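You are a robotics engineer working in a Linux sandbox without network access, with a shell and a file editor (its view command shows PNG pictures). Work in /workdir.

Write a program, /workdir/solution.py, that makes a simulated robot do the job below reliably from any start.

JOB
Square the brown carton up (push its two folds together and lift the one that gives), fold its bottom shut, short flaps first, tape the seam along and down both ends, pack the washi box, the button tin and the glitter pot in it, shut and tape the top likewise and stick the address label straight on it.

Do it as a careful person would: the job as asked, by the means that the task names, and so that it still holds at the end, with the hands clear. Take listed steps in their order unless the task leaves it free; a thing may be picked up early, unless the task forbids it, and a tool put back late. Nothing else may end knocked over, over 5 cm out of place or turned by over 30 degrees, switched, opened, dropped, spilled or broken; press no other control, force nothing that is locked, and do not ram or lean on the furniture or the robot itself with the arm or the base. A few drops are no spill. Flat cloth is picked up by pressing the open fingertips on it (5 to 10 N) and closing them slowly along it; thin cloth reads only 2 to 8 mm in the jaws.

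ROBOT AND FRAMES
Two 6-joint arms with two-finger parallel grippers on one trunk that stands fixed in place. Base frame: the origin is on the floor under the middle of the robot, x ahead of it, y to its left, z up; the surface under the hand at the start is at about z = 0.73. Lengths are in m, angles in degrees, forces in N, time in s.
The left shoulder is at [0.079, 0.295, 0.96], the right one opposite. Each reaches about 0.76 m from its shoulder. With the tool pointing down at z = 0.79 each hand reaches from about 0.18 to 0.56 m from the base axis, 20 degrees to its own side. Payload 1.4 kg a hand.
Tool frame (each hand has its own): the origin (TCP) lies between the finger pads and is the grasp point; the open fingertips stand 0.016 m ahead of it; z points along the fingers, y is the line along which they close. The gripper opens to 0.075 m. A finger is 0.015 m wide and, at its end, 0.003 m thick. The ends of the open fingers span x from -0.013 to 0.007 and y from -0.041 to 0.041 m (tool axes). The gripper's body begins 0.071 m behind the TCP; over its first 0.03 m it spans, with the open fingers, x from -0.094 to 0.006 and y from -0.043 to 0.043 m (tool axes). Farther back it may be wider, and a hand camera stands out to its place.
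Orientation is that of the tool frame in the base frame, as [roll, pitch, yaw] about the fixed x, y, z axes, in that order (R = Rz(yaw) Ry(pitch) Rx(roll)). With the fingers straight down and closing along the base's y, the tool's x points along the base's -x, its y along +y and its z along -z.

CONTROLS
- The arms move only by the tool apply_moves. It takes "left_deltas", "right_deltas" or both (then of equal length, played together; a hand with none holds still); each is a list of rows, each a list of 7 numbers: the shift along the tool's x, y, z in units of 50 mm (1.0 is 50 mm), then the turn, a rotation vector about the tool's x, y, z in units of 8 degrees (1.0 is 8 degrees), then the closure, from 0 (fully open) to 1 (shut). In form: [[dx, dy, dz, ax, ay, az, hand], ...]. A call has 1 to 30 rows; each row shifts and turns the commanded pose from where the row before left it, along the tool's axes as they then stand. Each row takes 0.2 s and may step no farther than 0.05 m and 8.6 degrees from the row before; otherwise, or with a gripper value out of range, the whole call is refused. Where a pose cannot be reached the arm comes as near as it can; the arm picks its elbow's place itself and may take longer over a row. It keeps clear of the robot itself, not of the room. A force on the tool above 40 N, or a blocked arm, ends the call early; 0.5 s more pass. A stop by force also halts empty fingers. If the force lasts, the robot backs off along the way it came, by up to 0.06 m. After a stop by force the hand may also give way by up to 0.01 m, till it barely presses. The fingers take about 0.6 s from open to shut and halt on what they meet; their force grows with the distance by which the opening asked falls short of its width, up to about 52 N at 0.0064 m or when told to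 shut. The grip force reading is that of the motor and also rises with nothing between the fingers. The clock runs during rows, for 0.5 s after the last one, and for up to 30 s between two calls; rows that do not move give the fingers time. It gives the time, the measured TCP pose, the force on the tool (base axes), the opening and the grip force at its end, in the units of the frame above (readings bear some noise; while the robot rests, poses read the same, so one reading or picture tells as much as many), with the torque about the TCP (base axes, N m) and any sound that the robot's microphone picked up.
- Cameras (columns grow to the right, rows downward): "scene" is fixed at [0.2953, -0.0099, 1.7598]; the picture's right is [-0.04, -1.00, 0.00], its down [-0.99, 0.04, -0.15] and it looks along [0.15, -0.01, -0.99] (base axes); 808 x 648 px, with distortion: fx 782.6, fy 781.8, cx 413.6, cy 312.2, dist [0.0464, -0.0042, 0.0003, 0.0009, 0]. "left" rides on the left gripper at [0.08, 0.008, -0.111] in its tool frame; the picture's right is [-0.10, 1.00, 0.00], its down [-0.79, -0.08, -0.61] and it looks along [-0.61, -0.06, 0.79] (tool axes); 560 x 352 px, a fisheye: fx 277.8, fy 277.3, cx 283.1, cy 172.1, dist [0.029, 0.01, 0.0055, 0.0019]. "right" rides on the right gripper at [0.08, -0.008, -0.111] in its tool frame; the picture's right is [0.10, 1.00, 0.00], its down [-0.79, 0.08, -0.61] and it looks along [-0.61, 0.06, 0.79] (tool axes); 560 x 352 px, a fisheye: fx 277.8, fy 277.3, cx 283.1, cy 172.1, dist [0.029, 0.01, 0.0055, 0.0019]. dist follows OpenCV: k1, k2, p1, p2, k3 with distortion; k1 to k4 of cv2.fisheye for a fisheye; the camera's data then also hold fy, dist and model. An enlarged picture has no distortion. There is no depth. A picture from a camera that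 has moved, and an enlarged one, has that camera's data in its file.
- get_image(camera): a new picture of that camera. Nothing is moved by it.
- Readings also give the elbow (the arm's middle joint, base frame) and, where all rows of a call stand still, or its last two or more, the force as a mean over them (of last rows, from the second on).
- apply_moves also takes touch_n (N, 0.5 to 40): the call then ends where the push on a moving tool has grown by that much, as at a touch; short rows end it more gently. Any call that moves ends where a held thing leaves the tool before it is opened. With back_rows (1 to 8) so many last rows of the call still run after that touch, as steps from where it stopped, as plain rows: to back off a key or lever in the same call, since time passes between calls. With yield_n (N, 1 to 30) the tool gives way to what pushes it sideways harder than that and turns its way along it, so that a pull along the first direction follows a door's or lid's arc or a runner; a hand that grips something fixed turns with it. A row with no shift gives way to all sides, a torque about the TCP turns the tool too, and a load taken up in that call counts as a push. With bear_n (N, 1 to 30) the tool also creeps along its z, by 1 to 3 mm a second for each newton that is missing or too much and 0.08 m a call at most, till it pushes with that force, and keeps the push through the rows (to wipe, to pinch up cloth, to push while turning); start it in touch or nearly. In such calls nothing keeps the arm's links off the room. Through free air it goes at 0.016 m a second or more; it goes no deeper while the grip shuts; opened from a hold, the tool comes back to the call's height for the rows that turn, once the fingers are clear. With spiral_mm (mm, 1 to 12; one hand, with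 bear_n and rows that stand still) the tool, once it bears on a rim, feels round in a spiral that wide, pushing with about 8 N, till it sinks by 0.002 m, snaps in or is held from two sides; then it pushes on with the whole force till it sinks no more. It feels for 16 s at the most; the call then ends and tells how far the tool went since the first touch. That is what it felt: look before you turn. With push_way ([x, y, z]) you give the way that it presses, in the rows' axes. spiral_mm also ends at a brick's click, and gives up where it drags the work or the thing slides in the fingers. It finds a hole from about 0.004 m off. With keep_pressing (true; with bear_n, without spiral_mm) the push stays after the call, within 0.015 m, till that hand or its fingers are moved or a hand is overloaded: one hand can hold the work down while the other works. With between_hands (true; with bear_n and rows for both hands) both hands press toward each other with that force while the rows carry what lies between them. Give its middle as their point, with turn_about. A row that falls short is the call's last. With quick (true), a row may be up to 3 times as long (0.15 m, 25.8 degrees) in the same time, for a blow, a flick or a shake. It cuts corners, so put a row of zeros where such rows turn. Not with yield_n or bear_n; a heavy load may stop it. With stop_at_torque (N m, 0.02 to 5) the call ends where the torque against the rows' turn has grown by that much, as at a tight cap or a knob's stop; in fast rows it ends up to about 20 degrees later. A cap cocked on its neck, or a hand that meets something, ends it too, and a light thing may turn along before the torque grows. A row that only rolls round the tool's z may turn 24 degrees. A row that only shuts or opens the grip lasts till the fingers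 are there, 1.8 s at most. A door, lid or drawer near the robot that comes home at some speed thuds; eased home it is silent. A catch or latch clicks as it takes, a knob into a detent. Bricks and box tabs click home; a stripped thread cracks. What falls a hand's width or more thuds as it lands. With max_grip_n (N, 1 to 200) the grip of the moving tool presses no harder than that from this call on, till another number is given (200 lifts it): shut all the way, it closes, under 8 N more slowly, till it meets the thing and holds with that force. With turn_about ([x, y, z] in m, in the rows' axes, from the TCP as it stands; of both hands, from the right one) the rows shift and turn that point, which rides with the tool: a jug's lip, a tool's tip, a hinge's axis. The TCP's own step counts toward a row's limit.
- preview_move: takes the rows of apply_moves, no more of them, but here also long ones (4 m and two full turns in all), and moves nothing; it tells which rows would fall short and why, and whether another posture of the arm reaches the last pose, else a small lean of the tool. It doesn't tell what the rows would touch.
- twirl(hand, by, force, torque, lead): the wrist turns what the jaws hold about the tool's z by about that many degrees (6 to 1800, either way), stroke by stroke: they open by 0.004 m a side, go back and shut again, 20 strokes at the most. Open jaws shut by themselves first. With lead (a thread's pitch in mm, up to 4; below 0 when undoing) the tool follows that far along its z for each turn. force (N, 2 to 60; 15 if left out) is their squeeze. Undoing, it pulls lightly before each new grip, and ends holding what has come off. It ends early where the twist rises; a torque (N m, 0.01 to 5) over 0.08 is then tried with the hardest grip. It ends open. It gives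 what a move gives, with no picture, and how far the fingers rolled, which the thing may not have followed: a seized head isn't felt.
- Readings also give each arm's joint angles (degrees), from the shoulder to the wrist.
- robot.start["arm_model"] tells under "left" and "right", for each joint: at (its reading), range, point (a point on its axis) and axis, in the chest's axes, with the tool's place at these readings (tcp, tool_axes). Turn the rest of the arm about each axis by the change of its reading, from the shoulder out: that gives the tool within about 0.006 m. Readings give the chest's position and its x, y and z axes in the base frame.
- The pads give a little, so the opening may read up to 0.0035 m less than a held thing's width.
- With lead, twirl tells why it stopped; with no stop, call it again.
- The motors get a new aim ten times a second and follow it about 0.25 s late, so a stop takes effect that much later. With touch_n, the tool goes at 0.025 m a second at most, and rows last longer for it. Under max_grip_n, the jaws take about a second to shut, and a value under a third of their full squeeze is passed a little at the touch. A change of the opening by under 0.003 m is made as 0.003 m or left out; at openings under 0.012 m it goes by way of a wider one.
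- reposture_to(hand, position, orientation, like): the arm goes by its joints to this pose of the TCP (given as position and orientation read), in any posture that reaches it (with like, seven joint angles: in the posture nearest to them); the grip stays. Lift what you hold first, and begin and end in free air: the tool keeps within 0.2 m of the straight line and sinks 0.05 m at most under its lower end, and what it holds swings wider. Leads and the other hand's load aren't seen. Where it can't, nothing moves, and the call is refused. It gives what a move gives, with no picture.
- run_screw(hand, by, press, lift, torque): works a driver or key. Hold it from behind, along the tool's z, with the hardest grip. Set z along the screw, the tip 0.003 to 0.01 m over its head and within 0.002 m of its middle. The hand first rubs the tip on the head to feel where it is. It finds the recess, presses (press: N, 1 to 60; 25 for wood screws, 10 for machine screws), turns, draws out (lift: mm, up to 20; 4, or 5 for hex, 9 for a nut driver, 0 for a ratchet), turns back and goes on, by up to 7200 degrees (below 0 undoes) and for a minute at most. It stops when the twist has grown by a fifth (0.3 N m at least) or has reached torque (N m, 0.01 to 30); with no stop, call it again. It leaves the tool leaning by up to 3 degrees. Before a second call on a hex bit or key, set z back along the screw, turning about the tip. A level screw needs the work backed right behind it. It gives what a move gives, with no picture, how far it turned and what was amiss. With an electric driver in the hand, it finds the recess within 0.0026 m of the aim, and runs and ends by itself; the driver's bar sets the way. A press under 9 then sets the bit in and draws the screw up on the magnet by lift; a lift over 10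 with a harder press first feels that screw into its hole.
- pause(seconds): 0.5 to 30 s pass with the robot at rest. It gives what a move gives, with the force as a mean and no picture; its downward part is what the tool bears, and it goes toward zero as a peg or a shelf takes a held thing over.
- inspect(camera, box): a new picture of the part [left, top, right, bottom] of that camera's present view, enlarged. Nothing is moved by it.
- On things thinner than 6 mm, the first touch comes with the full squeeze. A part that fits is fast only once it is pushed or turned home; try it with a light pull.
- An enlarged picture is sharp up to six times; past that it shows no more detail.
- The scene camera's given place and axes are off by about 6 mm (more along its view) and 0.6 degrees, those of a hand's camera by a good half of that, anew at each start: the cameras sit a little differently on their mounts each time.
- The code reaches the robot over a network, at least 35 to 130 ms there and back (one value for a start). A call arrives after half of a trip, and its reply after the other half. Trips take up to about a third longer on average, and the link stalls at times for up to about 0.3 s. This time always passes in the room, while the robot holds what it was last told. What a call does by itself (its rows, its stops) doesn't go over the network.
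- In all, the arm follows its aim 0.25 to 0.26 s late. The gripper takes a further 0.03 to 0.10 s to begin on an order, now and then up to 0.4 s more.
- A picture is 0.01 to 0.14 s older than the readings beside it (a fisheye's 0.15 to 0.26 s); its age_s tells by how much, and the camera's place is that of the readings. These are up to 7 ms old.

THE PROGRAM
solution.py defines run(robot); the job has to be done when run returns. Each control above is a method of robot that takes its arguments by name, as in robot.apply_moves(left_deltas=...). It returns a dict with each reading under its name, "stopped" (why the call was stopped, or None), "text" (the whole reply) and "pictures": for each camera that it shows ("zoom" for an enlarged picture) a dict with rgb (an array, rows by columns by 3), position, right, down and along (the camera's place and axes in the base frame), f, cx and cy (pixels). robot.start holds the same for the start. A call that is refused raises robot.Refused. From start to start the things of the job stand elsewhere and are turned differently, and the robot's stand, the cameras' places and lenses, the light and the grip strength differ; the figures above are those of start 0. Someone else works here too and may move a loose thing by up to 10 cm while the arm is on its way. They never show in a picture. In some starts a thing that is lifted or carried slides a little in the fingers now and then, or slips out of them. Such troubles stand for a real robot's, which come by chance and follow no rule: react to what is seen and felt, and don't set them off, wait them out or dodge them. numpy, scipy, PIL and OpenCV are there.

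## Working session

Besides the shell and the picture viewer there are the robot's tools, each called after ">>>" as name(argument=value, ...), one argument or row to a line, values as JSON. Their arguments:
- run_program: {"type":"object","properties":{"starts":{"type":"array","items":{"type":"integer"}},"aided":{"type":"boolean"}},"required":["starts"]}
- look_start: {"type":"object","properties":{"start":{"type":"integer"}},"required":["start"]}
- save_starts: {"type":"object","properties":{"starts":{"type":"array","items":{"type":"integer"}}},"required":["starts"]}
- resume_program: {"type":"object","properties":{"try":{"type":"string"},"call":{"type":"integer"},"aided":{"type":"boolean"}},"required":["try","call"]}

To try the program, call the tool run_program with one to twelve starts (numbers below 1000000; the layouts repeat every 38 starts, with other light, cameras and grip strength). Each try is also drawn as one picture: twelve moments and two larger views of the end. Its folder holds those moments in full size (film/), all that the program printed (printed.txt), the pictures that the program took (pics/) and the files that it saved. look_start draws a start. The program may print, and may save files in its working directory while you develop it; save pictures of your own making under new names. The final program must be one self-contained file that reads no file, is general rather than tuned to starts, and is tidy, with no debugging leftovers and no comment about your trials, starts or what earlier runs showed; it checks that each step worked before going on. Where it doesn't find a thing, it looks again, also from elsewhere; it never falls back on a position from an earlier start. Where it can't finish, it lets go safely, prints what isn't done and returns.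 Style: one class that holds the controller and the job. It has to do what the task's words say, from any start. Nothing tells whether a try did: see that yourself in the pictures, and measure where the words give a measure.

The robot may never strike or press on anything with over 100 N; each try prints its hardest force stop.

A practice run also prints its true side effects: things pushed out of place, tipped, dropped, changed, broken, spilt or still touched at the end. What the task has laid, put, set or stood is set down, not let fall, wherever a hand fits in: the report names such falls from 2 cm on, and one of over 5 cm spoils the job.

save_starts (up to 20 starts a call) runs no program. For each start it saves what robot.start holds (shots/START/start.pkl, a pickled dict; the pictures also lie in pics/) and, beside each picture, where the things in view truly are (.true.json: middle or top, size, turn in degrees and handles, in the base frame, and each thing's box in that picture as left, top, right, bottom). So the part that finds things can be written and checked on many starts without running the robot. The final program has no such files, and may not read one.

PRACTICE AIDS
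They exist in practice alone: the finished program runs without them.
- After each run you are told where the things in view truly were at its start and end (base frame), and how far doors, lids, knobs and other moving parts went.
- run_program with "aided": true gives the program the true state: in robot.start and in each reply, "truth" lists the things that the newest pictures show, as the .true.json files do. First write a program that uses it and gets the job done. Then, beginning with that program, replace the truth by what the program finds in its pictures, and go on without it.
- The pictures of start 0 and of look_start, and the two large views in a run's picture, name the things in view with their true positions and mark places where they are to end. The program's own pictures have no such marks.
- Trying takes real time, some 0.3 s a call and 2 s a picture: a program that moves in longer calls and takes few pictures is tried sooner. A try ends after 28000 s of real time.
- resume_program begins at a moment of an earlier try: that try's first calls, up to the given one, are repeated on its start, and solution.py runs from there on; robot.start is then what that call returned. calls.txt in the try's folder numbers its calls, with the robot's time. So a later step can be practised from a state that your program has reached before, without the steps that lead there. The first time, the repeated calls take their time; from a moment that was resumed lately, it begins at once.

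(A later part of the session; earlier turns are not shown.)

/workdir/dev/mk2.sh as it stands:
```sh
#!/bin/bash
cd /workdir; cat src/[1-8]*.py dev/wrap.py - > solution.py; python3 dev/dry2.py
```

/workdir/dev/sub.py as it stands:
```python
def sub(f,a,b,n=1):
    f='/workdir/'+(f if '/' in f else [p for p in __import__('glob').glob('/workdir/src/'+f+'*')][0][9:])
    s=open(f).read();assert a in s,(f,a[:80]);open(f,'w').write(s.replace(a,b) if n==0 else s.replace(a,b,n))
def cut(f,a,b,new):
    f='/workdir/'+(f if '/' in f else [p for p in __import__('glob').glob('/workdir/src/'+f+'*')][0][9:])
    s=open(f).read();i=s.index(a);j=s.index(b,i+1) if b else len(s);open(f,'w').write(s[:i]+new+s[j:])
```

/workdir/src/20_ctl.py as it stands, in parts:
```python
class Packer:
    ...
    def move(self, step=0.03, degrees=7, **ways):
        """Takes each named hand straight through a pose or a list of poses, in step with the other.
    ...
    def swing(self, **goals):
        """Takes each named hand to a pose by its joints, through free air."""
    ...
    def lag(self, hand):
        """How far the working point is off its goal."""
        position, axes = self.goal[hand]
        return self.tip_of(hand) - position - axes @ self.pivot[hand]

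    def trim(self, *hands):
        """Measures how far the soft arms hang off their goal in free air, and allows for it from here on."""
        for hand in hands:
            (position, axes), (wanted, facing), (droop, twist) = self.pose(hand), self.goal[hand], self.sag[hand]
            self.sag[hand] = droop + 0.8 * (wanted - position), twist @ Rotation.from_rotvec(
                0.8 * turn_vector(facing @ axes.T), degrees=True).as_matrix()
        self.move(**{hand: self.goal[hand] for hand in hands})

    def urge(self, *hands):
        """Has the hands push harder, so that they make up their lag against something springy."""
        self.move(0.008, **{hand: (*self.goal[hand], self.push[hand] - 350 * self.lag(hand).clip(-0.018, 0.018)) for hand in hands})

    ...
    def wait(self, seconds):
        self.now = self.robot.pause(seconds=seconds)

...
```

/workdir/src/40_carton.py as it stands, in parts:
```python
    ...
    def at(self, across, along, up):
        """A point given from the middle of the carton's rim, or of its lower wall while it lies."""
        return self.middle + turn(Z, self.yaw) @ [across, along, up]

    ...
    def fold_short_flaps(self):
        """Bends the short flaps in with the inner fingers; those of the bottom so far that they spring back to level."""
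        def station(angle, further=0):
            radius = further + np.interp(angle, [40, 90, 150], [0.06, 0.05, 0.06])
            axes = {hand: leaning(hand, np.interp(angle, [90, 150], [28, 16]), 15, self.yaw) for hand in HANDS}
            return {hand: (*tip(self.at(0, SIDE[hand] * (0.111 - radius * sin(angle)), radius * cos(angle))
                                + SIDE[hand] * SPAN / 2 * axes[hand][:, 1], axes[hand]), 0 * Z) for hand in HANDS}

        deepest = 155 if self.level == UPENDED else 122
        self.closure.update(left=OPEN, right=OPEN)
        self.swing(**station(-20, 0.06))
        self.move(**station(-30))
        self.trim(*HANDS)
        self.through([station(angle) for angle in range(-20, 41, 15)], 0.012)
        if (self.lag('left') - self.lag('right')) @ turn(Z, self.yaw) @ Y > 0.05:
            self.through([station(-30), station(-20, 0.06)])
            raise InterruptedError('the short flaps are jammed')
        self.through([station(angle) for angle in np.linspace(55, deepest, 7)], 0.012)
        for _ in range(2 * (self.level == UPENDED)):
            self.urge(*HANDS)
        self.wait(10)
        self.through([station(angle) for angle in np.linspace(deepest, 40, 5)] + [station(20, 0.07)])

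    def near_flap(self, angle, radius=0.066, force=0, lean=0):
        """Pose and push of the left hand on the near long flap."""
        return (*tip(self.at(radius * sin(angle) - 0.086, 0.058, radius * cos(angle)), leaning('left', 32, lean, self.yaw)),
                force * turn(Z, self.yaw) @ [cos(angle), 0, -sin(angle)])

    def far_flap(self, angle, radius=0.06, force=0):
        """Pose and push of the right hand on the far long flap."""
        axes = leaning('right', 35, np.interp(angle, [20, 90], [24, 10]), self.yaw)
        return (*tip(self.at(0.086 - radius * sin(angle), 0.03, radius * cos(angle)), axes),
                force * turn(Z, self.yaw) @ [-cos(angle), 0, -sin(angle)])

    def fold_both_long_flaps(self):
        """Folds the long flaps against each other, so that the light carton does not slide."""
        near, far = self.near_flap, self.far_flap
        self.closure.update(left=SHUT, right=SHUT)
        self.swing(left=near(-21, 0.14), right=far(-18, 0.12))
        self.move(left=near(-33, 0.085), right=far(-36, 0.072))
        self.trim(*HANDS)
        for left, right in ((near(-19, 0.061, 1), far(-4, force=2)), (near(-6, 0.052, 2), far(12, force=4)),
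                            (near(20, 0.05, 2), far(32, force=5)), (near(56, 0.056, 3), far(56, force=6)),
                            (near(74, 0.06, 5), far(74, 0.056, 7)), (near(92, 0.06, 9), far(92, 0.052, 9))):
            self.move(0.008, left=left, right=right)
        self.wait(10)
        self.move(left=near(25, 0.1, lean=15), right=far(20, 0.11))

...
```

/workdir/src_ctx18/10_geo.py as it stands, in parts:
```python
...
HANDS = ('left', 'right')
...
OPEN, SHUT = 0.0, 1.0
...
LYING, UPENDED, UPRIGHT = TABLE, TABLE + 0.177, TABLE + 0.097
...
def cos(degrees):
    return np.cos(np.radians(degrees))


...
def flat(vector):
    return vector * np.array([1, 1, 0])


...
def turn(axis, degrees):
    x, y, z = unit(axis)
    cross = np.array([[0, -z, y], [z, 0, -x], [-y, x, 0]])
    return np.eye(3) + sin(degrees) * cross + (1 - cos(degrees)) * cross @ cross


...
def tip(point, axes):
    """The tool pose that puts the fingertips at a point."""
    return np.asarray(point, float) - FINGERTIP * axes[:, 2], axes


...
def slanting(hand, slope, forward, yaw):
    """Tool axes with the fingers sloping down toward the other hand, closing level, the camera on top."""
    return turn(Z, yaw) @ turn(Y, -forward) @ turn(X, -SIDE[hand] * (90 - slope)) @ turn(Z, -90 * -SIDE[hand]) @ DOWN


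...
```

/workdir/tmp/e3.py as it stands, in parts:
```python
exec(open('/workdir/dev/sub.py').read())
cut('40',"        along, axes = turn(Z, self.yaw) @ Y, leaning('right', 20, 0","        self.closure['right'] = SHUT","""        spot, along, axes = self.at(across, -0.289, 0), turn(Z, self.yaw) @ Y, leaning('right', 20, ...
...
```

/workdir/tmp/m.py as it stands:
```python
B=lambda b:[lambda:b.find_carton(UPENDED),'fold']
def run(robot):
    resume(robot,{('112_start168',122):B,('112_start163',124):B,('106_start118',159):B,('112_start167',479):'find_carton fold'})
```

```bash
cd /workdir && dev/fl 118_start163 130 170 | grep -v -E "park|lide|:sw|:tr"; dev/fl 119_start118 165 215 | grep -v -E "park|lide|:sw|:tr"; dev/sm 119_start118 "^ carton" | tail -5;  dev/fl 120_start167 482 490 T | grep -v -E "park|lide|:sw|:tr"
```

```text
130 shor:th l e[7 -17 9] F[1 -2 4] r e[3 14 6] F[-2 4 3] | 145,136,-2,-2 426,-133,901 -92
131 urge:mo l e[3 -3 0] F[-2 -1 4] r e[2 0 0] F[1 3 3] | 163,150,-2,-2 425,-135,901 -90
132 urge:mo l e[2 -1 -1] F[0 -3 5] r e[1 -2 -1] F[-1 2 2] | 165,152,-2,-2 425,-135,901 -90
134 shor:th l e[9 -6 3] F[-5 3 -3] r e[10 1 0] F[-4 0 -2] | 101,93,-2,-2 427,-131,901 -90
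carton B [423 -142] 1 88 [90 68 -2 -2] err [-2 -9] 1.5
138 both:mo l e[-4 5 -3] F[5 -4 0] r e[-5 -3 -2] F[0 0 1]
140 both:mo l e[2 -5 9] F[-6 6 4] r e[6 2 0] F[8 0 1] | 101,93,8,8 424,-135,901 -91
141 both:mo l e[0 -6 12] F[-5 3 6] r e[10 3 1] F[6 0 1] | 101,93,18,14 422,-136,901 -91
142 both:mo l e[-2 -6 7] F[-8 3 1] r e[12 3 2] F[3 -1 2] | 101,93,34,27 421,-136,901 -92
143 both:mo l e[-7 -6 9] F[-9 4 4] r e[20 4 7] F[4 -1 7] | 101,93,52,37 421,-136,901 -92
144 both:mo l e[-9 -6 6] F[-7 0 5] r e[20 4 5] F[0 -1 6] | 101,93,74,59 421,-136,901 -92
145 both:mo l e[-9 -7 8] F[-2 1 14] r e[15 3 2] F[-2 1 8] | 101,93,90,90 421,-136,901 -92
147 both:mo l e[-1 -6 1] F[3 -2 1] r e[6 1 0] F[0 0 -1] | 101,94,53,53 422,-128,901 -93
carton B [419 -138] -3 88 [90 88 52 54] err [-1 -9] 1.2
165 shor:th l e[3 -18 6] F[-7 0 0] m3 r e[2 7 3] F[-1 2 5] | 133,140,0,-5 495,-199,901 -95
166 urge:mo l e[3 5 -6] F[-2 -1 3] m3 r e[1 1 -1] F[0 2 1] | 156,148,0,-5 494,-197,901 -95
167 urge:mo l e[1 5 -7] F[6 -6 2] m3 r e[0 -1 -2] F[4 1 2] | 157,150,0,-5 494,-197,901 -95
169 shor:th l e[6 -3 -4] F[3 -3 2] m4 r e[3 -4 -3] F[1 0 2] | 95,91,0,-5 494,-197,901 -94
carton B [496 -194] -4 89 [90 82 -2 -4] err [2 3] -0.5
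173 both:mo l e[-4 1 4] F[-1 1 3] r e[-4 2 4] F[-9 0 -2] | 95,91,0,-8 493,-197,901 -94
175 both:mo l e[-1 -3 5] F[-8 6 3] m4 r e[2 0 -6] F[10 0 2] | 95,91,11,1 477,-197,901 -96
176 both:mo l e[-1 -6 8] F[-2 -1 6] m3 r e[0 1 -7] F[8 1 2] | 95,91,21,13 476,-201,901 -98
177 both:mo l e[-7 -1 -1] F[2 -3 6] m3 r e[4 2 -4] F[8 0 5] | 95,91,37,20 473,-198,901 -100
178 both:mo l e[-22 3 -3] F[-8 0 6] r e[20 -1 2] F[2 0 6] | 95,91,53,23 475,-198,901 -100
179 both:mo l e[-9 0 -4] F[-10 5 2] r e[19 -4 -4] F[3 0 5] | 95,91,84,12 455,-195,901 -105
180 both:mo l e[1 -2 1] F[0 4 15] r e[22 -7 -7] F[-2 -1 5] | 95,92,90,9 456,-196,901 -105
182 both:mo l e[4 -4 -4] F[-1 1 -1] m3 r e[-1 0 -9] F[2 0 -2] | 95,91,53,9 444,-193,901 -105
carton B [446 -189] -15 89 [88 88 52 10] err [2 3] -0.0
carton B [474 -204] 12 88 [88 88 52 10] err [3 2] -0.1
194 long:mo l e[-2 1 0] F[-5 4 -1]
196 long:mo r e[1 1 -3] F[9 1 1]
197 long:mo l e[3 0 1] F[-6 7 11] r e[-2 1 1] F[-8 0 -3] | 95,92,90,9 464,-208,901 -84
198 long:mo l e[1 -1 -5] F[0 1 8] | 95,92,90,9 456,-209,901 -84
199 long:mo l e[7 4 -8] F[-3 3 8] r e[-7 2 -4] F[11 1 1] | 95,92,90,17 455,-209,901 -84
200 long:mo l e[6 4 -9] F[-1 1 8] r e[-4 5 0] F[4 2 1] | 95,92,90,23 45,-21,9 -84
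201 long:mo l e[6 4 -9] F[-3 4 8] r e[0 5 3] F[6 1 4] | 95,92,90,22 448,-21,9 -84
202 long:mo l e[6 5 -10] F[-5 3 9] r e[3 4 3] F[-2 1 2] | 95,92,90,20 441,-21,9 -84
203 long:mo l e[5 5 -10] F[-3 4 9] r e[7 3 2] F[2 1 4] | 95,92,90,17 436,-211,899 -84
204 long:mo l e[5 4 -11] F[1 -1 11] r e[14 2 0] F[0 3 4] | 95,92,90,15 436,-211,899 -84
205 long:mo l e[-6 11 -22] F[2 -2 6] r e[2 -7 -11] F[-8 -1 -1] | 102,92,82,8 406,-204,901 -80
207 long:mo l e[5 -4 5] F[-5 5 -2] r e[-4 0 -5] F[0 -1 -1] | 95,91,53,8 408,-206,901 -80
carton B [410 -205] 10 88 [90 88 52 8] err [2 1] -0.1
 carton B [410 -205] 10 88 [90 88 52 8] err [2 1] -0.1
 carton B [475 -205] 11 91 [88 90 50 10] err [3 6] 0.2
 carton B [430 -214] 2 91 [90 90 56 12] err [0 7] 0.1
 carton B [472 -206] 11 92 [90 90 52 12] err [1 7] 0.6
 carton B [459 -213] 8 90 [88 88 54 54] err [1 5] 0.6
482 shor:mo l e[-3 3 -2] F[-1 0 2] r e[-3 -2 -2] F[3 -2 1]
484 shor:th l e[2 -1 2] F[-4 6 4] r e[3 -5 -2] F[5 -5 1] | 41,38,0,-1 43,-151,738 106
485 shor:th l e[7 -14 10] F[-2 2 4] r e[0 6 6] F[-1 0 5] | 110,100,0,-1 43,-152,738 106
487 shor:th l e[6 -4 -1] F[0 1 -3] r e[7 -2 -4] F[1 0 -2] | 66,59,0,-1 43,-152,738 106
carton T [431 -148] 17 90 [62 68 -2 2] err [1 4] 0.8
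```

```bash
cd /workdir && export OMP_NUM_THREADS=1 && cat > tmp/e.py <<'E'
exec(open('/workdir/dev/sub.py').read())
sub('40','''        for _ in range(2 * (self.level == UPENDED)):
            self.urge(*HANDS)
''','''        self.urge(*HANDS)
''')
sub('40','deepest = 155 if self.level == UPENDED else 122','deepest = 151 if self.level == UPENDED else 115')
cut('40',"    def fold_both_long_flaps(self):",None,'''    def pull_far_flap(self, press):
        """Draws the far flap in and down as hard as it takes, while the left hand presses on the carton and backs it."""
        ahead, pull = turn(Z, self.yaw) @ X, 3
        for angle, force in ((15, 1), (30, 3), (35, 3), (42, 3), (50, 4), (62, 5), (76, 6), (92, 9)):
            position, axes, push = self.far_flap(angle, np.interp(angle, [30, 50], [0.06, 0.05]), force)
            push -= pull * min(1.4 * cos(angle), 1) * ahead
            self.move(0.012, left=(*self.goal['left'], -0.6 * flat(push) - press * Z), right=(position, axes, push))
            pull = np.clip(pull + 250 * self.lag('right') @ ahead, 0, 12)

    def fold_near_flap_first(self):
        """The right hand holds the short flaps down till the near flap covers them, then fetches the far one."""
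        near, far = self.near_flap, self.far_flap
        bar, ahead = slanting('right', 50, 10, self.yaw), turn(Z, self.yaw) @ X
        self.swing(left=near(-21, 0.14), right=tip(self.at(0.03, 0.052, 0.12), bar))
        self.trim(*HANDS)
        self.move(0.015, left=near(-28, 0.085), right=tip(self.at(0.034, 0.052, -0.022), bar))
        self.move(0.008, left=[near(-19, 0.061), near(-6, 0.052), near(20, 0.05), near(56, 0.056)],
                  right=[(*self.goal['right'], -force * ahead) for force in (0, 0, 1, 2)])
        self.move(right=(*tip(self.at(0.04, 0, 0.12), bar), 0 * Z))
        self.swing(right=far(0, 0.13))
        self.move(right=[far(-18, 0.12), far(-36, 0.072), far(-18)])
        self.move(0.008, left=[near(60, 0.062, 2), near(68, force=4), near(78, force=6), near(92, force=9)],
                  right=[far(-6, force=2), far(0, force=3), far(0, force=2), far(-3)])
        position, axes, push = near(92, 0.06, 13, 28)
        self.move(0.008, left=(position + np.clip(self.lag('left')[2], -0.01, 0.014) * Z, axes, push))
        self.pull_far_flap(15)

    def fold_far_flap_first(self):
        """The sloping backs of the left fingers tilt the near flap and back the carton while the far flap is folded."""
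        near, far = self.near_flap, self.far_flap
        tilting = [near(-19, 0.061), near(-15, 0.04), near(-40, 0.015), near(-118, 0.017)]
        self.swing(left=near(-21, 0.14), right=far(-18, 0.12))
        self.move(left=near(-33, 0.085), right=far(-36, 0.072))
        self.trim(*HANDS)
        if self.flaps[3] > 35:
            self.move(0.012, right=[far(50), far(92, 0.05, 12)])
            self.move(0.008, left=tilting[:2])
        else:
            self.move(0.008, left=tilting, right=[far(angle, force=2) for angle in (-4, 4, 10, 14)])
            self.pull_far_flap(3)
        self.move(0.008, left=[near(30, 0.04), near(56, 0.056, 2), near(74, 0.06, 5), near(92, 0.06, 9)])

    def fold_long_flaps(self):
        """The goods keep the top's short flaps from being bent far, so that they stand up and need holding down."""
        self.closure.update(left=SHUT, right=SHUT)
        if self.level == UPRIGHT and self.flaps[2:].max() < 15:
            self.fold_near_flap_first()
        else:
            self.fold_far_flap_first()
        self.wait(10)
        self.move(left=self.near_flap(25, 0.1, lean=15), right=self.far_flap(20, 0.11))
''')
E
python3 tmp/e.py; for k in 0 2 3; do K=$k dev/mk2.sh < tmp/m.py 2>&1 | tail -8; done
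```

```text
dry ok 23 calls 48 s
eased call 8 right 10 [-22.  58.  14. 108.  59. -26.] 1.04
eased call 16 right 6 [ 4. 59. 14. 82. 56. 11.] 1.037
dry ok 30 calls 62 s
dry ok 27 calls 53 s
```

>>> resume_program(
  try="112_start163",
  call=124,
  aided=true,
)

```text
start 163: the program ran to its end; ended at 500 s after 128 calls; force stops 0; side effects: none; picture: runs/121_start163/film.png
truly, at the start (base frame, m): brown carton middle [0.439, -0.093, 0.732], turned -73.0 degrees; washi box middle [0.505, 0.118, 0.75], turned 35.0 degrees; brown carton inside top [0.399, -0.106, 0.813], turned -73.0 degrees; button tin middle [0.417, 0.157, 0.752], turned 48.0 degrees; glitter pot middle [0.488, 0.213, 0.761], turned 38.0 degrees; address label middle [0.38, 0.276, 0.811], turned 38.0 degrees; brown carton left bottom flap middle [0.349, -0.089, 0.738], turned to 0.0 degrees (shut 90.0, open 0.0); brown carton front bottom flap middle [0.354, -0.119, 0.732], turned to 0.0 degrees (shut 90.0, open 0.0); brown carton left wall middle [0.431, -0.065, 0.738], turned to 2.0 degrees (shut 90.0, open 0.0); label feeder middle [0.363, 0.297, 0.773], turned 38.0 degrees; card mat middle [0.424, 0.22, 0.733], turned 38.0 degrees; brown carton left top flap middle [0.512, -0.04, 0.738], turned to 0.0 degrees (shut 90.0, open 0.0); brown carton back bottom flap middle [0.401, -0.272, 0.741], turned to 0.0 degrees (shut 90.0, open 0.0); brown carton front top flap middle [0.524, -0.068, 0.732], turned to 0.0 degrees (shut 90.0, open 0.0); brown carton back wall middle [0.486, -0.246, 0.741], turned to 178.0 degrees (shut 90.0, open 0.0); brown carton back top flap middle [0.571, -0.221, 0.741], turned to 0.0 degrees (shut 90.0, open 0.0)
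truly, at the end (base frame, m): brown carton middle [0.353, -0.159, 0.859], turned -82.0 degrees; washi box middle [0.505, 0.118, 0.75], turned 35.0 degrees; brown carton inside top [0.434, -0.147, 0.901], turned -82.0 degrees; button tin middle [0.417, 0.157, 0.752], turned 48.0 degrees; glitter pot middle [0.488, 0.213, 0.761], turned 38.0 degrees; address label middle [0.38, 0.276, 0.811], turned 38.0 degrees; label feeder middle [0.363, 0.297, 0.773], turned 38.0 degrees; card mat middle [0.424, 0.22, 0.733], turned 38.0 degrees; brown carton left wall middle [0.418, -0.04, 0.859], turned to 87.6 degrees (shut 90.0, open 0.0); brown carton left bottom flap middle [0.423, -0.08, 0.896], turned to 99.2 degrees (shut 90.0, open 0.0)
truly, parts that move: brown carton left bottom flap turns from 90 (shut) to 0 (open) degrees: 0 at the start, 0 to 164.1 on the way, 99.2 at the end; brown carton front bottom flap turns from 90 (shut) to 0 (open) degrees: 0 at the start, -2 to 90.6 on the way, 53.5 at the end; brown carton left wall turns from 90 (shut) to 0 (open) degrees: 2 at the start, 2 to 92.3 on the way, 87.6 at the end; brown carton left top flap turns from 90 (shut) to 0 (open) degrees: 0 at the start, -4.2 to 0 on the way, -1.2 at the end; brown carton back bottom flap turns from 90 (shut) to 0 (open) degrees: 0 at the start, -1.7 to 89.9 on the way, 53 at the end; brown carton front top flap turns from 90 (shut) to 0 (open) degrees: 0 at the start, 0 to 16.2 on the way, 3 at the end; brown carton back wall turns from 90 (shut) to 0 (open) degrees: 178 at the start, 87.7 to 178 on the way, 92.4 at the end; brown carton back top flap turns from 90 (shut) to 0 (open) degrees: 0 at the start, -2.9 to 17.1 on the way, 7.3 at the end
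```

>>> resume_program(
  try="106_start118",
  call=159,
  aided=true,
)

```text
start 118: the program ran to its end; ended at 685 s after 178 calls; force stops 0; side effects: none; picture: runs/122_start118/film.png
truly, at the start (base frame, m): brown carton middle [0.491, -0.227, 0.732], turned -67.0 degrees; washi box middle [0.673, 0.046, 0.75], turned 78.0 degrees; brown carton inside top [0.452, -0.243, 0.813], turned -67.0 degrees; button tin middle [0.582, 0.015, 0.752], turned 91.0 degrees; glitter pot middle [0.596, 0.104, 0.761], turned 81.0 degrees; address label middle [0.474, 0.078, 0.811], turned 81.0 degrees; brown carton left bottom flap middle [0.401, -0.232, 0.738], turned to 0.0 degrees (shut 90.0, open 0.0); brown carton front bottom flap middle [0.409, -0.262, 0.732], turned to 0.0 degrees (shut 90.0, open 0.0); brown carton left wall middle [0.479, -0.199, 0.738], turned to 2.0 degrees (shut 90.0, open 0.0); label feeder middle [0.448, 0.082, 0.773], turned 81.0 degrees; brown carton left top flap middle [0.557, -0.166, 0.738], turned to 0.0 degrees (shut 90.0, open 0.0); brown carton front top flap middle [0.573, -0.192, 0.732], turned to 0.0 degrees (shut 90.0, open 0.0); brown carton back bottom flap middle [0.471, -0.409, 0.741], turned to 0.0 degrees (shut 90.0, open 0.0); brown carton back wall middle [0.553, -0.374, 0.741], turned to 178.0 degrees (shut 90.0, open 0.0); card mat middle [0.545, 0.067, 0.733], turned 81.0 degrees; brown carton back top flap middle [0.635, -0.34, 0.741], turned to 0.0 degrees (shut 90.0, open 0.0)
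truly, at the end (base frame, m): brown carton middle [0.337, -0.208, 0.855], turned -91.0 degrees; washi box middle [0.673, 0.046, 0.75], turned 78.0 degrees; brown carton inside top [0.417, -0.209, 0.899], turned -91.0 degrees; button tin middle [0.582, 0.015, 0.752], turned 91.0 degrees; glitter pot middle [0.596, 0.104, 0.761], turned 81.0 degrees; address label middle [0.474, 0.078, 0.811], turned 81.0 degrees; label feeder middle [0.448, 0.082, 0.773], turned 81.0 degrees
truly, parts that move: brown carton left bottom flap turns from 90 (shut) to 0 (open) degrees: 0 at the start, 0 to 145.8 on the way, 88.5 at the end; brown carton front bottom flap turns from 90 (shut) to 0 (open) degrees: 0 at the start, 0 to 90.3 on the way, 53 at the end; brown carton left wall turns from 90 (shut) to 0 (open) degrees: 2 at the start, 2 to 91.8 on the way, 88.4 at the end; brown carton left top flap turns from 90 (shut) to 0 (open) degrees: 0 at the start, -0.3 to 0 on the way, -0.3 at the end; brown carton front top flap turns from 90 (shut) to 0 (open) degrees: 0 at the start, -1.4 to 7.7 on the way, 1.4 at the end; brown carton back bottom flap turns from 90 (shut) to 0 (open) degrees: 0 at the start, -9.1 to 27.7 on the way, 12.8 at the end; brown carton back wall turns from 90 (shut) to 0 (open) degrees: 178 at the start, 88.2 to 178 on the way, 91.6 at the end; brown carton back top flap turns from 90 (shut) to 0 (open) degrees: 0 at the start, -4.6 to 4.4 on the way, 1.5 at the end
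STOP folding the long flaps did not work
```

```bash
cd /workdir && dev/fl 121_start163 130 153 | grep -v -E "park|lide|:sw|:tr"; dev/sm 121_start163 "^ carton" | tail -7; dev/fl 122_start118 172 188 | grep -v -E "park|lide|:sw|:tr"
```

```text
130 shor:th l e[7 -17 10] F[0 -1 5] r e[3 14 7] F[0 4 5] | 141,131,-2,-2 426,-132,901 -92
131 urge:mo l e[2 0 -3] F[0 -2 4] r e[2 -1 -1] F[-2 4 1] | 163,147,-2,-2 425,-134,901 -91
133 shor:th l e[9 -5 3] F[-5 4 -4] r e[10 -3 -2] F[0 -1 -1] | 102,102,-2,-2 426,-132,901 -90
carton B [423 -143] 0 88 [90 62 -2 -2] err [-1 -10] 1.5
137 far_:mo l e[-4 4 -3] F[4 -3 1] r e[-5 -4 -2] F[0 0 2]
139 far_:mo l e[0 -12 19] F[-3 7 13] r e[7 4 3] F[7 0 3] | 100,91,61,7 406,-133,9 -91
140 far_:mo l e[0 -11 19] F[-1 2 17] r e[7 5 3] F[6 -1 3]
141 far_:mo l e[2 -11 18] F[-6 7 15] r e[7 6 5] F[5 -1 6] | 100,91,61,17 406,-133,9 -91
142 far_:mo l e[3 -10 19] F[-3 4 15] r e[0 8 5] F[0 -3 5] | 100,91,61,24 406,-133,9 -91
143 far_:mo l e[3 -10 18] F[-2 2 17] r e[-1 9 5] F[-1 0 5] | 100,91,61,29 406,-133,9 -91
144 far_:mo l e[2 -11 18] F[-1 2 18] r e[2 9 6] F[4 0 8] | 100,91,61,30 406,-133,9 -91
145 far_:mo l e[1 -11 18] F[-5 5 14] r e[12 8 7] F[3 1 7] | 100,91,61,29 405,-133,9 -91
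146 far_:mo l e[-1 -10 17] F[-5 4 15] r e[21 6 6] F[2 1 7] | 100,91,62,26 402,-133,9 -91
147 far_:mo l e[-7 -11 17] F[-3 2 13] r e[28 0 0] F[1 0 7] | 100,91,63,22 397,-133,899 -91
148 far_:mo l e[-6 -5 16] F[-9 7 24] | 100,91,75,20 41,-131,9 -104
150 long:mo l e[-1 -4 1] F[4 -4 3] r e[6 1 -2] F[0 0 -2] | 100,91,44,13 396,-122,901 -109
carton B [393 -127] -19 92 [90 90 46 12] err [-4 -6] 0.1
 carton B [404 -143] -15 90 [90 90 50 14] err [-3 -7] 0.1
 carton B [436 -155] 8 88 [90 90 46 16] err [2 -9] 1.2
 carton B [399 -142] -16 92 [90 88 50 16] err [-2 -7] 0.3
 carton B [436 -154] 8 88 [90 88 50 16] err [0 -9] 1.9
 carton B [381 -126] -34 92 [90 88 54 18] err [-3 -5] -0.1
 carton B [430 -156] 9 87 [90 88 52 18] err [0 -9] 1.7
 carton B [432 -157] 9 88 [90 88 52 54] err [0 -8] 1.7
172 far_:mo l e[-3 1 3] F[0 0 1] r e[0 2 5] F[-8 0 2] | 89,87,0,-9 495,-197,902 -95
174 far_:mo l e[0 -7 13] F[2 2 14] r e[2 1 -4] F[9 0 3] | 89,87,49,9 472,-191,901 -99
175 far_:mo l e[3 -7 13] F[-7 7 12] r e[1 2 -4] F[6 0 -1] | 89,87,49,11 473,-192,901 -99
176 far_:mo l e[4 -7 12] F[0 1 16] r e[-1 3 -4] F[10 0 3] | 89,87,49,22 474,-192,901 -99
177 far_:mo l e[4 -7 12] F[0 1 15] r e[-1 4 -2] F[1 1 0] | 89,87,49,24 474,-192,901 -99
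178 far_:mo l e[4 -7 12] F[0 1 16] r e[3 3 2] F[4 0 7] | 89,88,49,24 474,-192,901 -99
179 far_:mo l e[4 -7 12] F[-8 7 11] r e[8 2 2] F[0 1 5] | 89,87,49,23 474,-192,901 -99
180 far_:mo l e[3 -7 12] F[-8 6 12] r e[15 1 1] F[3 0 6] | 89,87,49,21 472,-192,901 -99
181 far_:mo l e[-2 -6 12] F[-2 2 16] r e[21 -1 0] F[2 0 7] | 89,87,50,19 468,-191,901 -99
182 far_:mo l e[-6 -7 11] F[-7 6 11] r e[25 -6 -5] F[0 1 6] | 89,87,52,16 466,-191,901 -99
183 far_:mo l e[-6 -3 5] F[-11 7 17] m2 | 90,90,90,8 461,-19,901 -104
185 long:mo l e[2 -4 -4] F[5 -3 1] m3 r e[-5 -1 -10] F[0 0 -2] | 89,87,53,9 45,-188,901 -107
carton B [451 -184] -16 89 [88 88 52 10] err [1 4] 0.7
```

```bash
cd /workdir && export OMP_NUM_THREADS=1 && cat > tmp/e.py <<'E'
exec(open('/workdir/dev/sub.py').read())
sub('40','''        tilting = [near(-19, 0.061), near(-15, 0.04), near(-40, 0.015), near(-118, 0.017)]
''','')
sub('40','left=tilting[:2])','left=[near(-19, 0.061), near(-6, 0.052)])')
sub('40','''left=tilting, right=[far(angle, force=2) for angle in (-4, 4, 10, 14)])''','''left=[near(-50, 0.047), near(-105, 0.036), near(-125, 0.016)], right=[far(-20), far(-12), far(0)])''')
sub('40',"self.flaps[2:].max() < 15","self.flaps[2] < 35 and self.flaps[3] < 12")
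sub('20',"350 * self.lag","280 * self.lag")
E
python3 tmp/e.py; for k in 0 2; do K=$k dev/mk2.sh < tmp/m.py 2>&1 | tail -1; done
```

```text
dry ok 23 calls 48 s
dry ok 30 calls 62 s
```

>>> resume_program(
  try="112_start163",
  call=124,
  aided=true,
)

```text
start 163: the program ran to its end; ended at 327 s after 53 calls; force stops 0; side effects: none; picture: runs/123_start163/film.png
truly, at the start (base frame, m): brown carton middle [0.439, -0.093, 0.732], turned -73.0 degrees; washi box middle [0.505, 0.118, 0.75], turned 35.0 degrees; brown carton inside top [0.399, -0.106, 0.813], turned -73.0 degrees; button tin middle [0.417, 0.157, 0.752], turned 48.0 degrees; glitter pot middle [0.488, 0.213, 0.761], turned 38.0 degrees; address label middle [0.38, 0.276, 0.811], turned 38.0 degrees; brown carton left bottom flap middle [0.349, -0.089, 0.738], turned to 0.0 degrees (shut 90.0, open 0.0); brown carton front bottom flap middle [0.354, -0.119, 0.732], turned to 0.0 degrees (shut 90.0, open 0.0); brown carton left wall middle [0.431, -0.065, 0.738], turned to 2.0 degrees (shut 90.0, open 0.0); label feeder middle [0.363, 0.297, 0.773], turned 38.0 degrees; card mat middle [0.424, 0.22, 0.733], turned 38.0 degrees; brown carton left top flap middle [0.512, -0.04, 0.738], turned to 0.0 degrees (shut 90.0, open 0.0); brown carton back bottom flap middle [0.401, -0.272, 0.741], turned to 0.0 degrees (shut 90.0, open 0.0); brown carton front top flap middle [0.524, -0.068, 0.732], turned to 0.0 degrees (shut 90.0, open 0.0); brown carton back wall middle [0.486, -0.246, 0.741], turned to 178.0 degrees (shut 90.0, open 0.0); brown carton back top flap middle [0.571, -0.221, 0.741], turned to 0.0 degrees (shut 90.0, open 0.0)
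truly, at the end (base frame, m): brown carton middle [0.366, -0.162, 0.859], turned -82.0 degrees; washi box middle [0.505, 0.118, 0.75], turned 35.0 degrees; brown carton inside top [0.447, -0.151, 0.901], turned -82.0 degrees; button tin middle [0.417, 0.157, 0.752], turned 48.0 degrees; glitter pot middle [0.488, 0.213, 0.761], turned 38.0 degrees; address label middle [0.38, 0.276, 0.811], turned 38.0 degrees; label feeder middle [0.363, 0.297, 0.773], turned 38.0 degrees; card mat middle [0.424, 0.22, 0.733], turned 38.0 degrees; brown carton left wall middle [0.433, -0.043, 0.859], turned to 87.7 degrees (shut 90.0, open 0.0); brown carton left bottom flap middle [0.437, -0.083, 0.897], turned to 98.2 degrees (shut 90.0, open 0.0)
truly, parts that move: brown carton left bottom flap turns from 90 (shut) to 0 (open) degrees: 0 at the start, 0 to 162.2 on the way, 98.2 at the end; brown carton front bottom flap turns from 90 (shut) to 0 (open) degrees: 0 at the start, -1.9 to 90.4 on the way, 53.2 at the end; brown carton left wall turns from 90 (shut) to 0 (open) degrees: 2 at the start, 2 to 90.4 on the way, 87.7 at the end; brown carton left top flap turns from 90 (shut) to 0 (open) degrees: 0 at the start, 0 to 0 on the way, 0 at the end; brown carton back bottom flap turns from 90 (shut) to 0 (open) degrees: 0 at the start, -1.7 to 90.5 on the way, 53.4 at the end; brown carton front top flap turns from 90 (shut) to 0 (open) degrees: 0 at the start, -1 to 14.9 on the way, 1.2 at the end; brown carton back wall turns from 90 (shut) to 0 (open) degrees: 178 at the start, 89.6 to 178 on the way, 92.3 at the end; brown carton back top flap turns from 90 (shut) to 0 (open) degrees: 0 at the start, -3.2 to 13 on the way, 2 at the end
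```

>>> resume_program(
  try="106_start118",
  call=159,
  aided=true,
)

```text
start 118: the program ran to its end; ended at 682 s after 178 calls; force stops 0; side effects: none; picture: runs/124_start118/film.png
truly, at the start (base frame, m): brown carton middle [0.491, -0.227, 0.732], turned -67.0 degrees; washi box middle [0.673, 0.046, 0.75], turned 78.0 degrees; brown carton inside top [0.452, -0.243, 0.813], turned -67.0 degrees; button tin middle [0.582, 0.015, 0.752], turned 91.0 degrees; glitter pot middle [0.596, 0.104, 0.761], turned 81.0 degrees; address label middle [0.474, 0.078, 0.811], turned 81.0 degrees; brown carton left bottom flap middle [0.401, -0.232, 0.738], turned to 0.0 degrees (shut 90.0, open 0.0); brown carton front bottom flap middle [0.409, -0.262, 0.732], turned to 0.0 degrees (shut 90.0, open 0.0); brown carton left wall middle [0.479, -0.199, 0.738], turned to 2.0 degrees (shut 90.0, open 0.0); label feeder middle [0.448, 0.082, 0.773], turned 81.0 degrees; brown carton left top flap middle [0.557, -0.166, 0.738], turned to 0.0 degrees (shut 90.0, open 0.0); brown carton front top flap middle [0.573, -0.192, 0.732], turned to 0.0 degrees (shut 90.0, open 0.0); brown carton back bottom flap middle [0.471, -0.409, 0.741], turned to 0.0 degrees (shut 90.0, open 0.0); brown carton back wall middle [0.553, -0.374, 0.741], turned to 178.0 degrees (shut 90.0, open 0.0); card mat middle [0.545, 0.067, 0.733], turned 81.0 degrees; brown carton back top flap middle [0.635, -0.34, 0.741], turned to 0.0 degrees (shut 90.0, open 0.0)
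truly, at the end (base frame, m): brown carton middle [0.342, -0.22, 0.859], turned -87.0 degrees; washi box middle [0.673, 0.046, 0.75], turned 78.0 degrees; brown carton inside top [0.423, -0.217, 0.901], turned -87.0 degrees; button tin middle [0.582, 0.015, 0.752], turned 91.0 degrees; glitter pot middle [0.596, 0.104, 0.761], turned 81.0 degrees; address label middle [0.474, 0.078, 0.811], turned 81.0 degrees; label feeder middle [0.448, 0.082, 0.773], turned 81.0 degrees
truly, parts that move: brown carton left bottom flap turns from 90 (shut) to 0 (open) degrees: 0 at the start, 0 to 142.2 on the way, 88.2 at the end; brown carton front bottom flap turns from 90 (shut) to 0 (open) degrees: 0 at the start, 0 to 85.3 on the way, 50 at the end; brown carton left wall turns from 90 (shut) to 0 (open) degrees: 2 at the start, 2 to 89.7 on the way, 88.7 at the end; brown carton left top flap turns from 90 (shut) to 0 (open) degrees: 0 at the start, -0.4 to 0.1 on the way, -0.4 at the end; brown carton front top flap turns from 90 (shut) to 0 (open) degrees: 0 at the start, -1.2 to 8.2 on the way, 1.1 at the end; brown carton back bottom flap turns from 90 (shut) to 0 (open) degrees: 0 at the start, -5.9 to 27.5 on the way, 11.4 at the end; brown carton back wall turns from 90 (shut) to 0 (open) degrees: 178 at the start, 90.3 to 178 on the way, 91.3 at the end; brown carton back top flap turns from 90 (shut) to 0 (open) degrees: 0 at the start, -3.7 to 4.5 on the way, 1.3 at the end
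STOP folding the long flaps did not work
```

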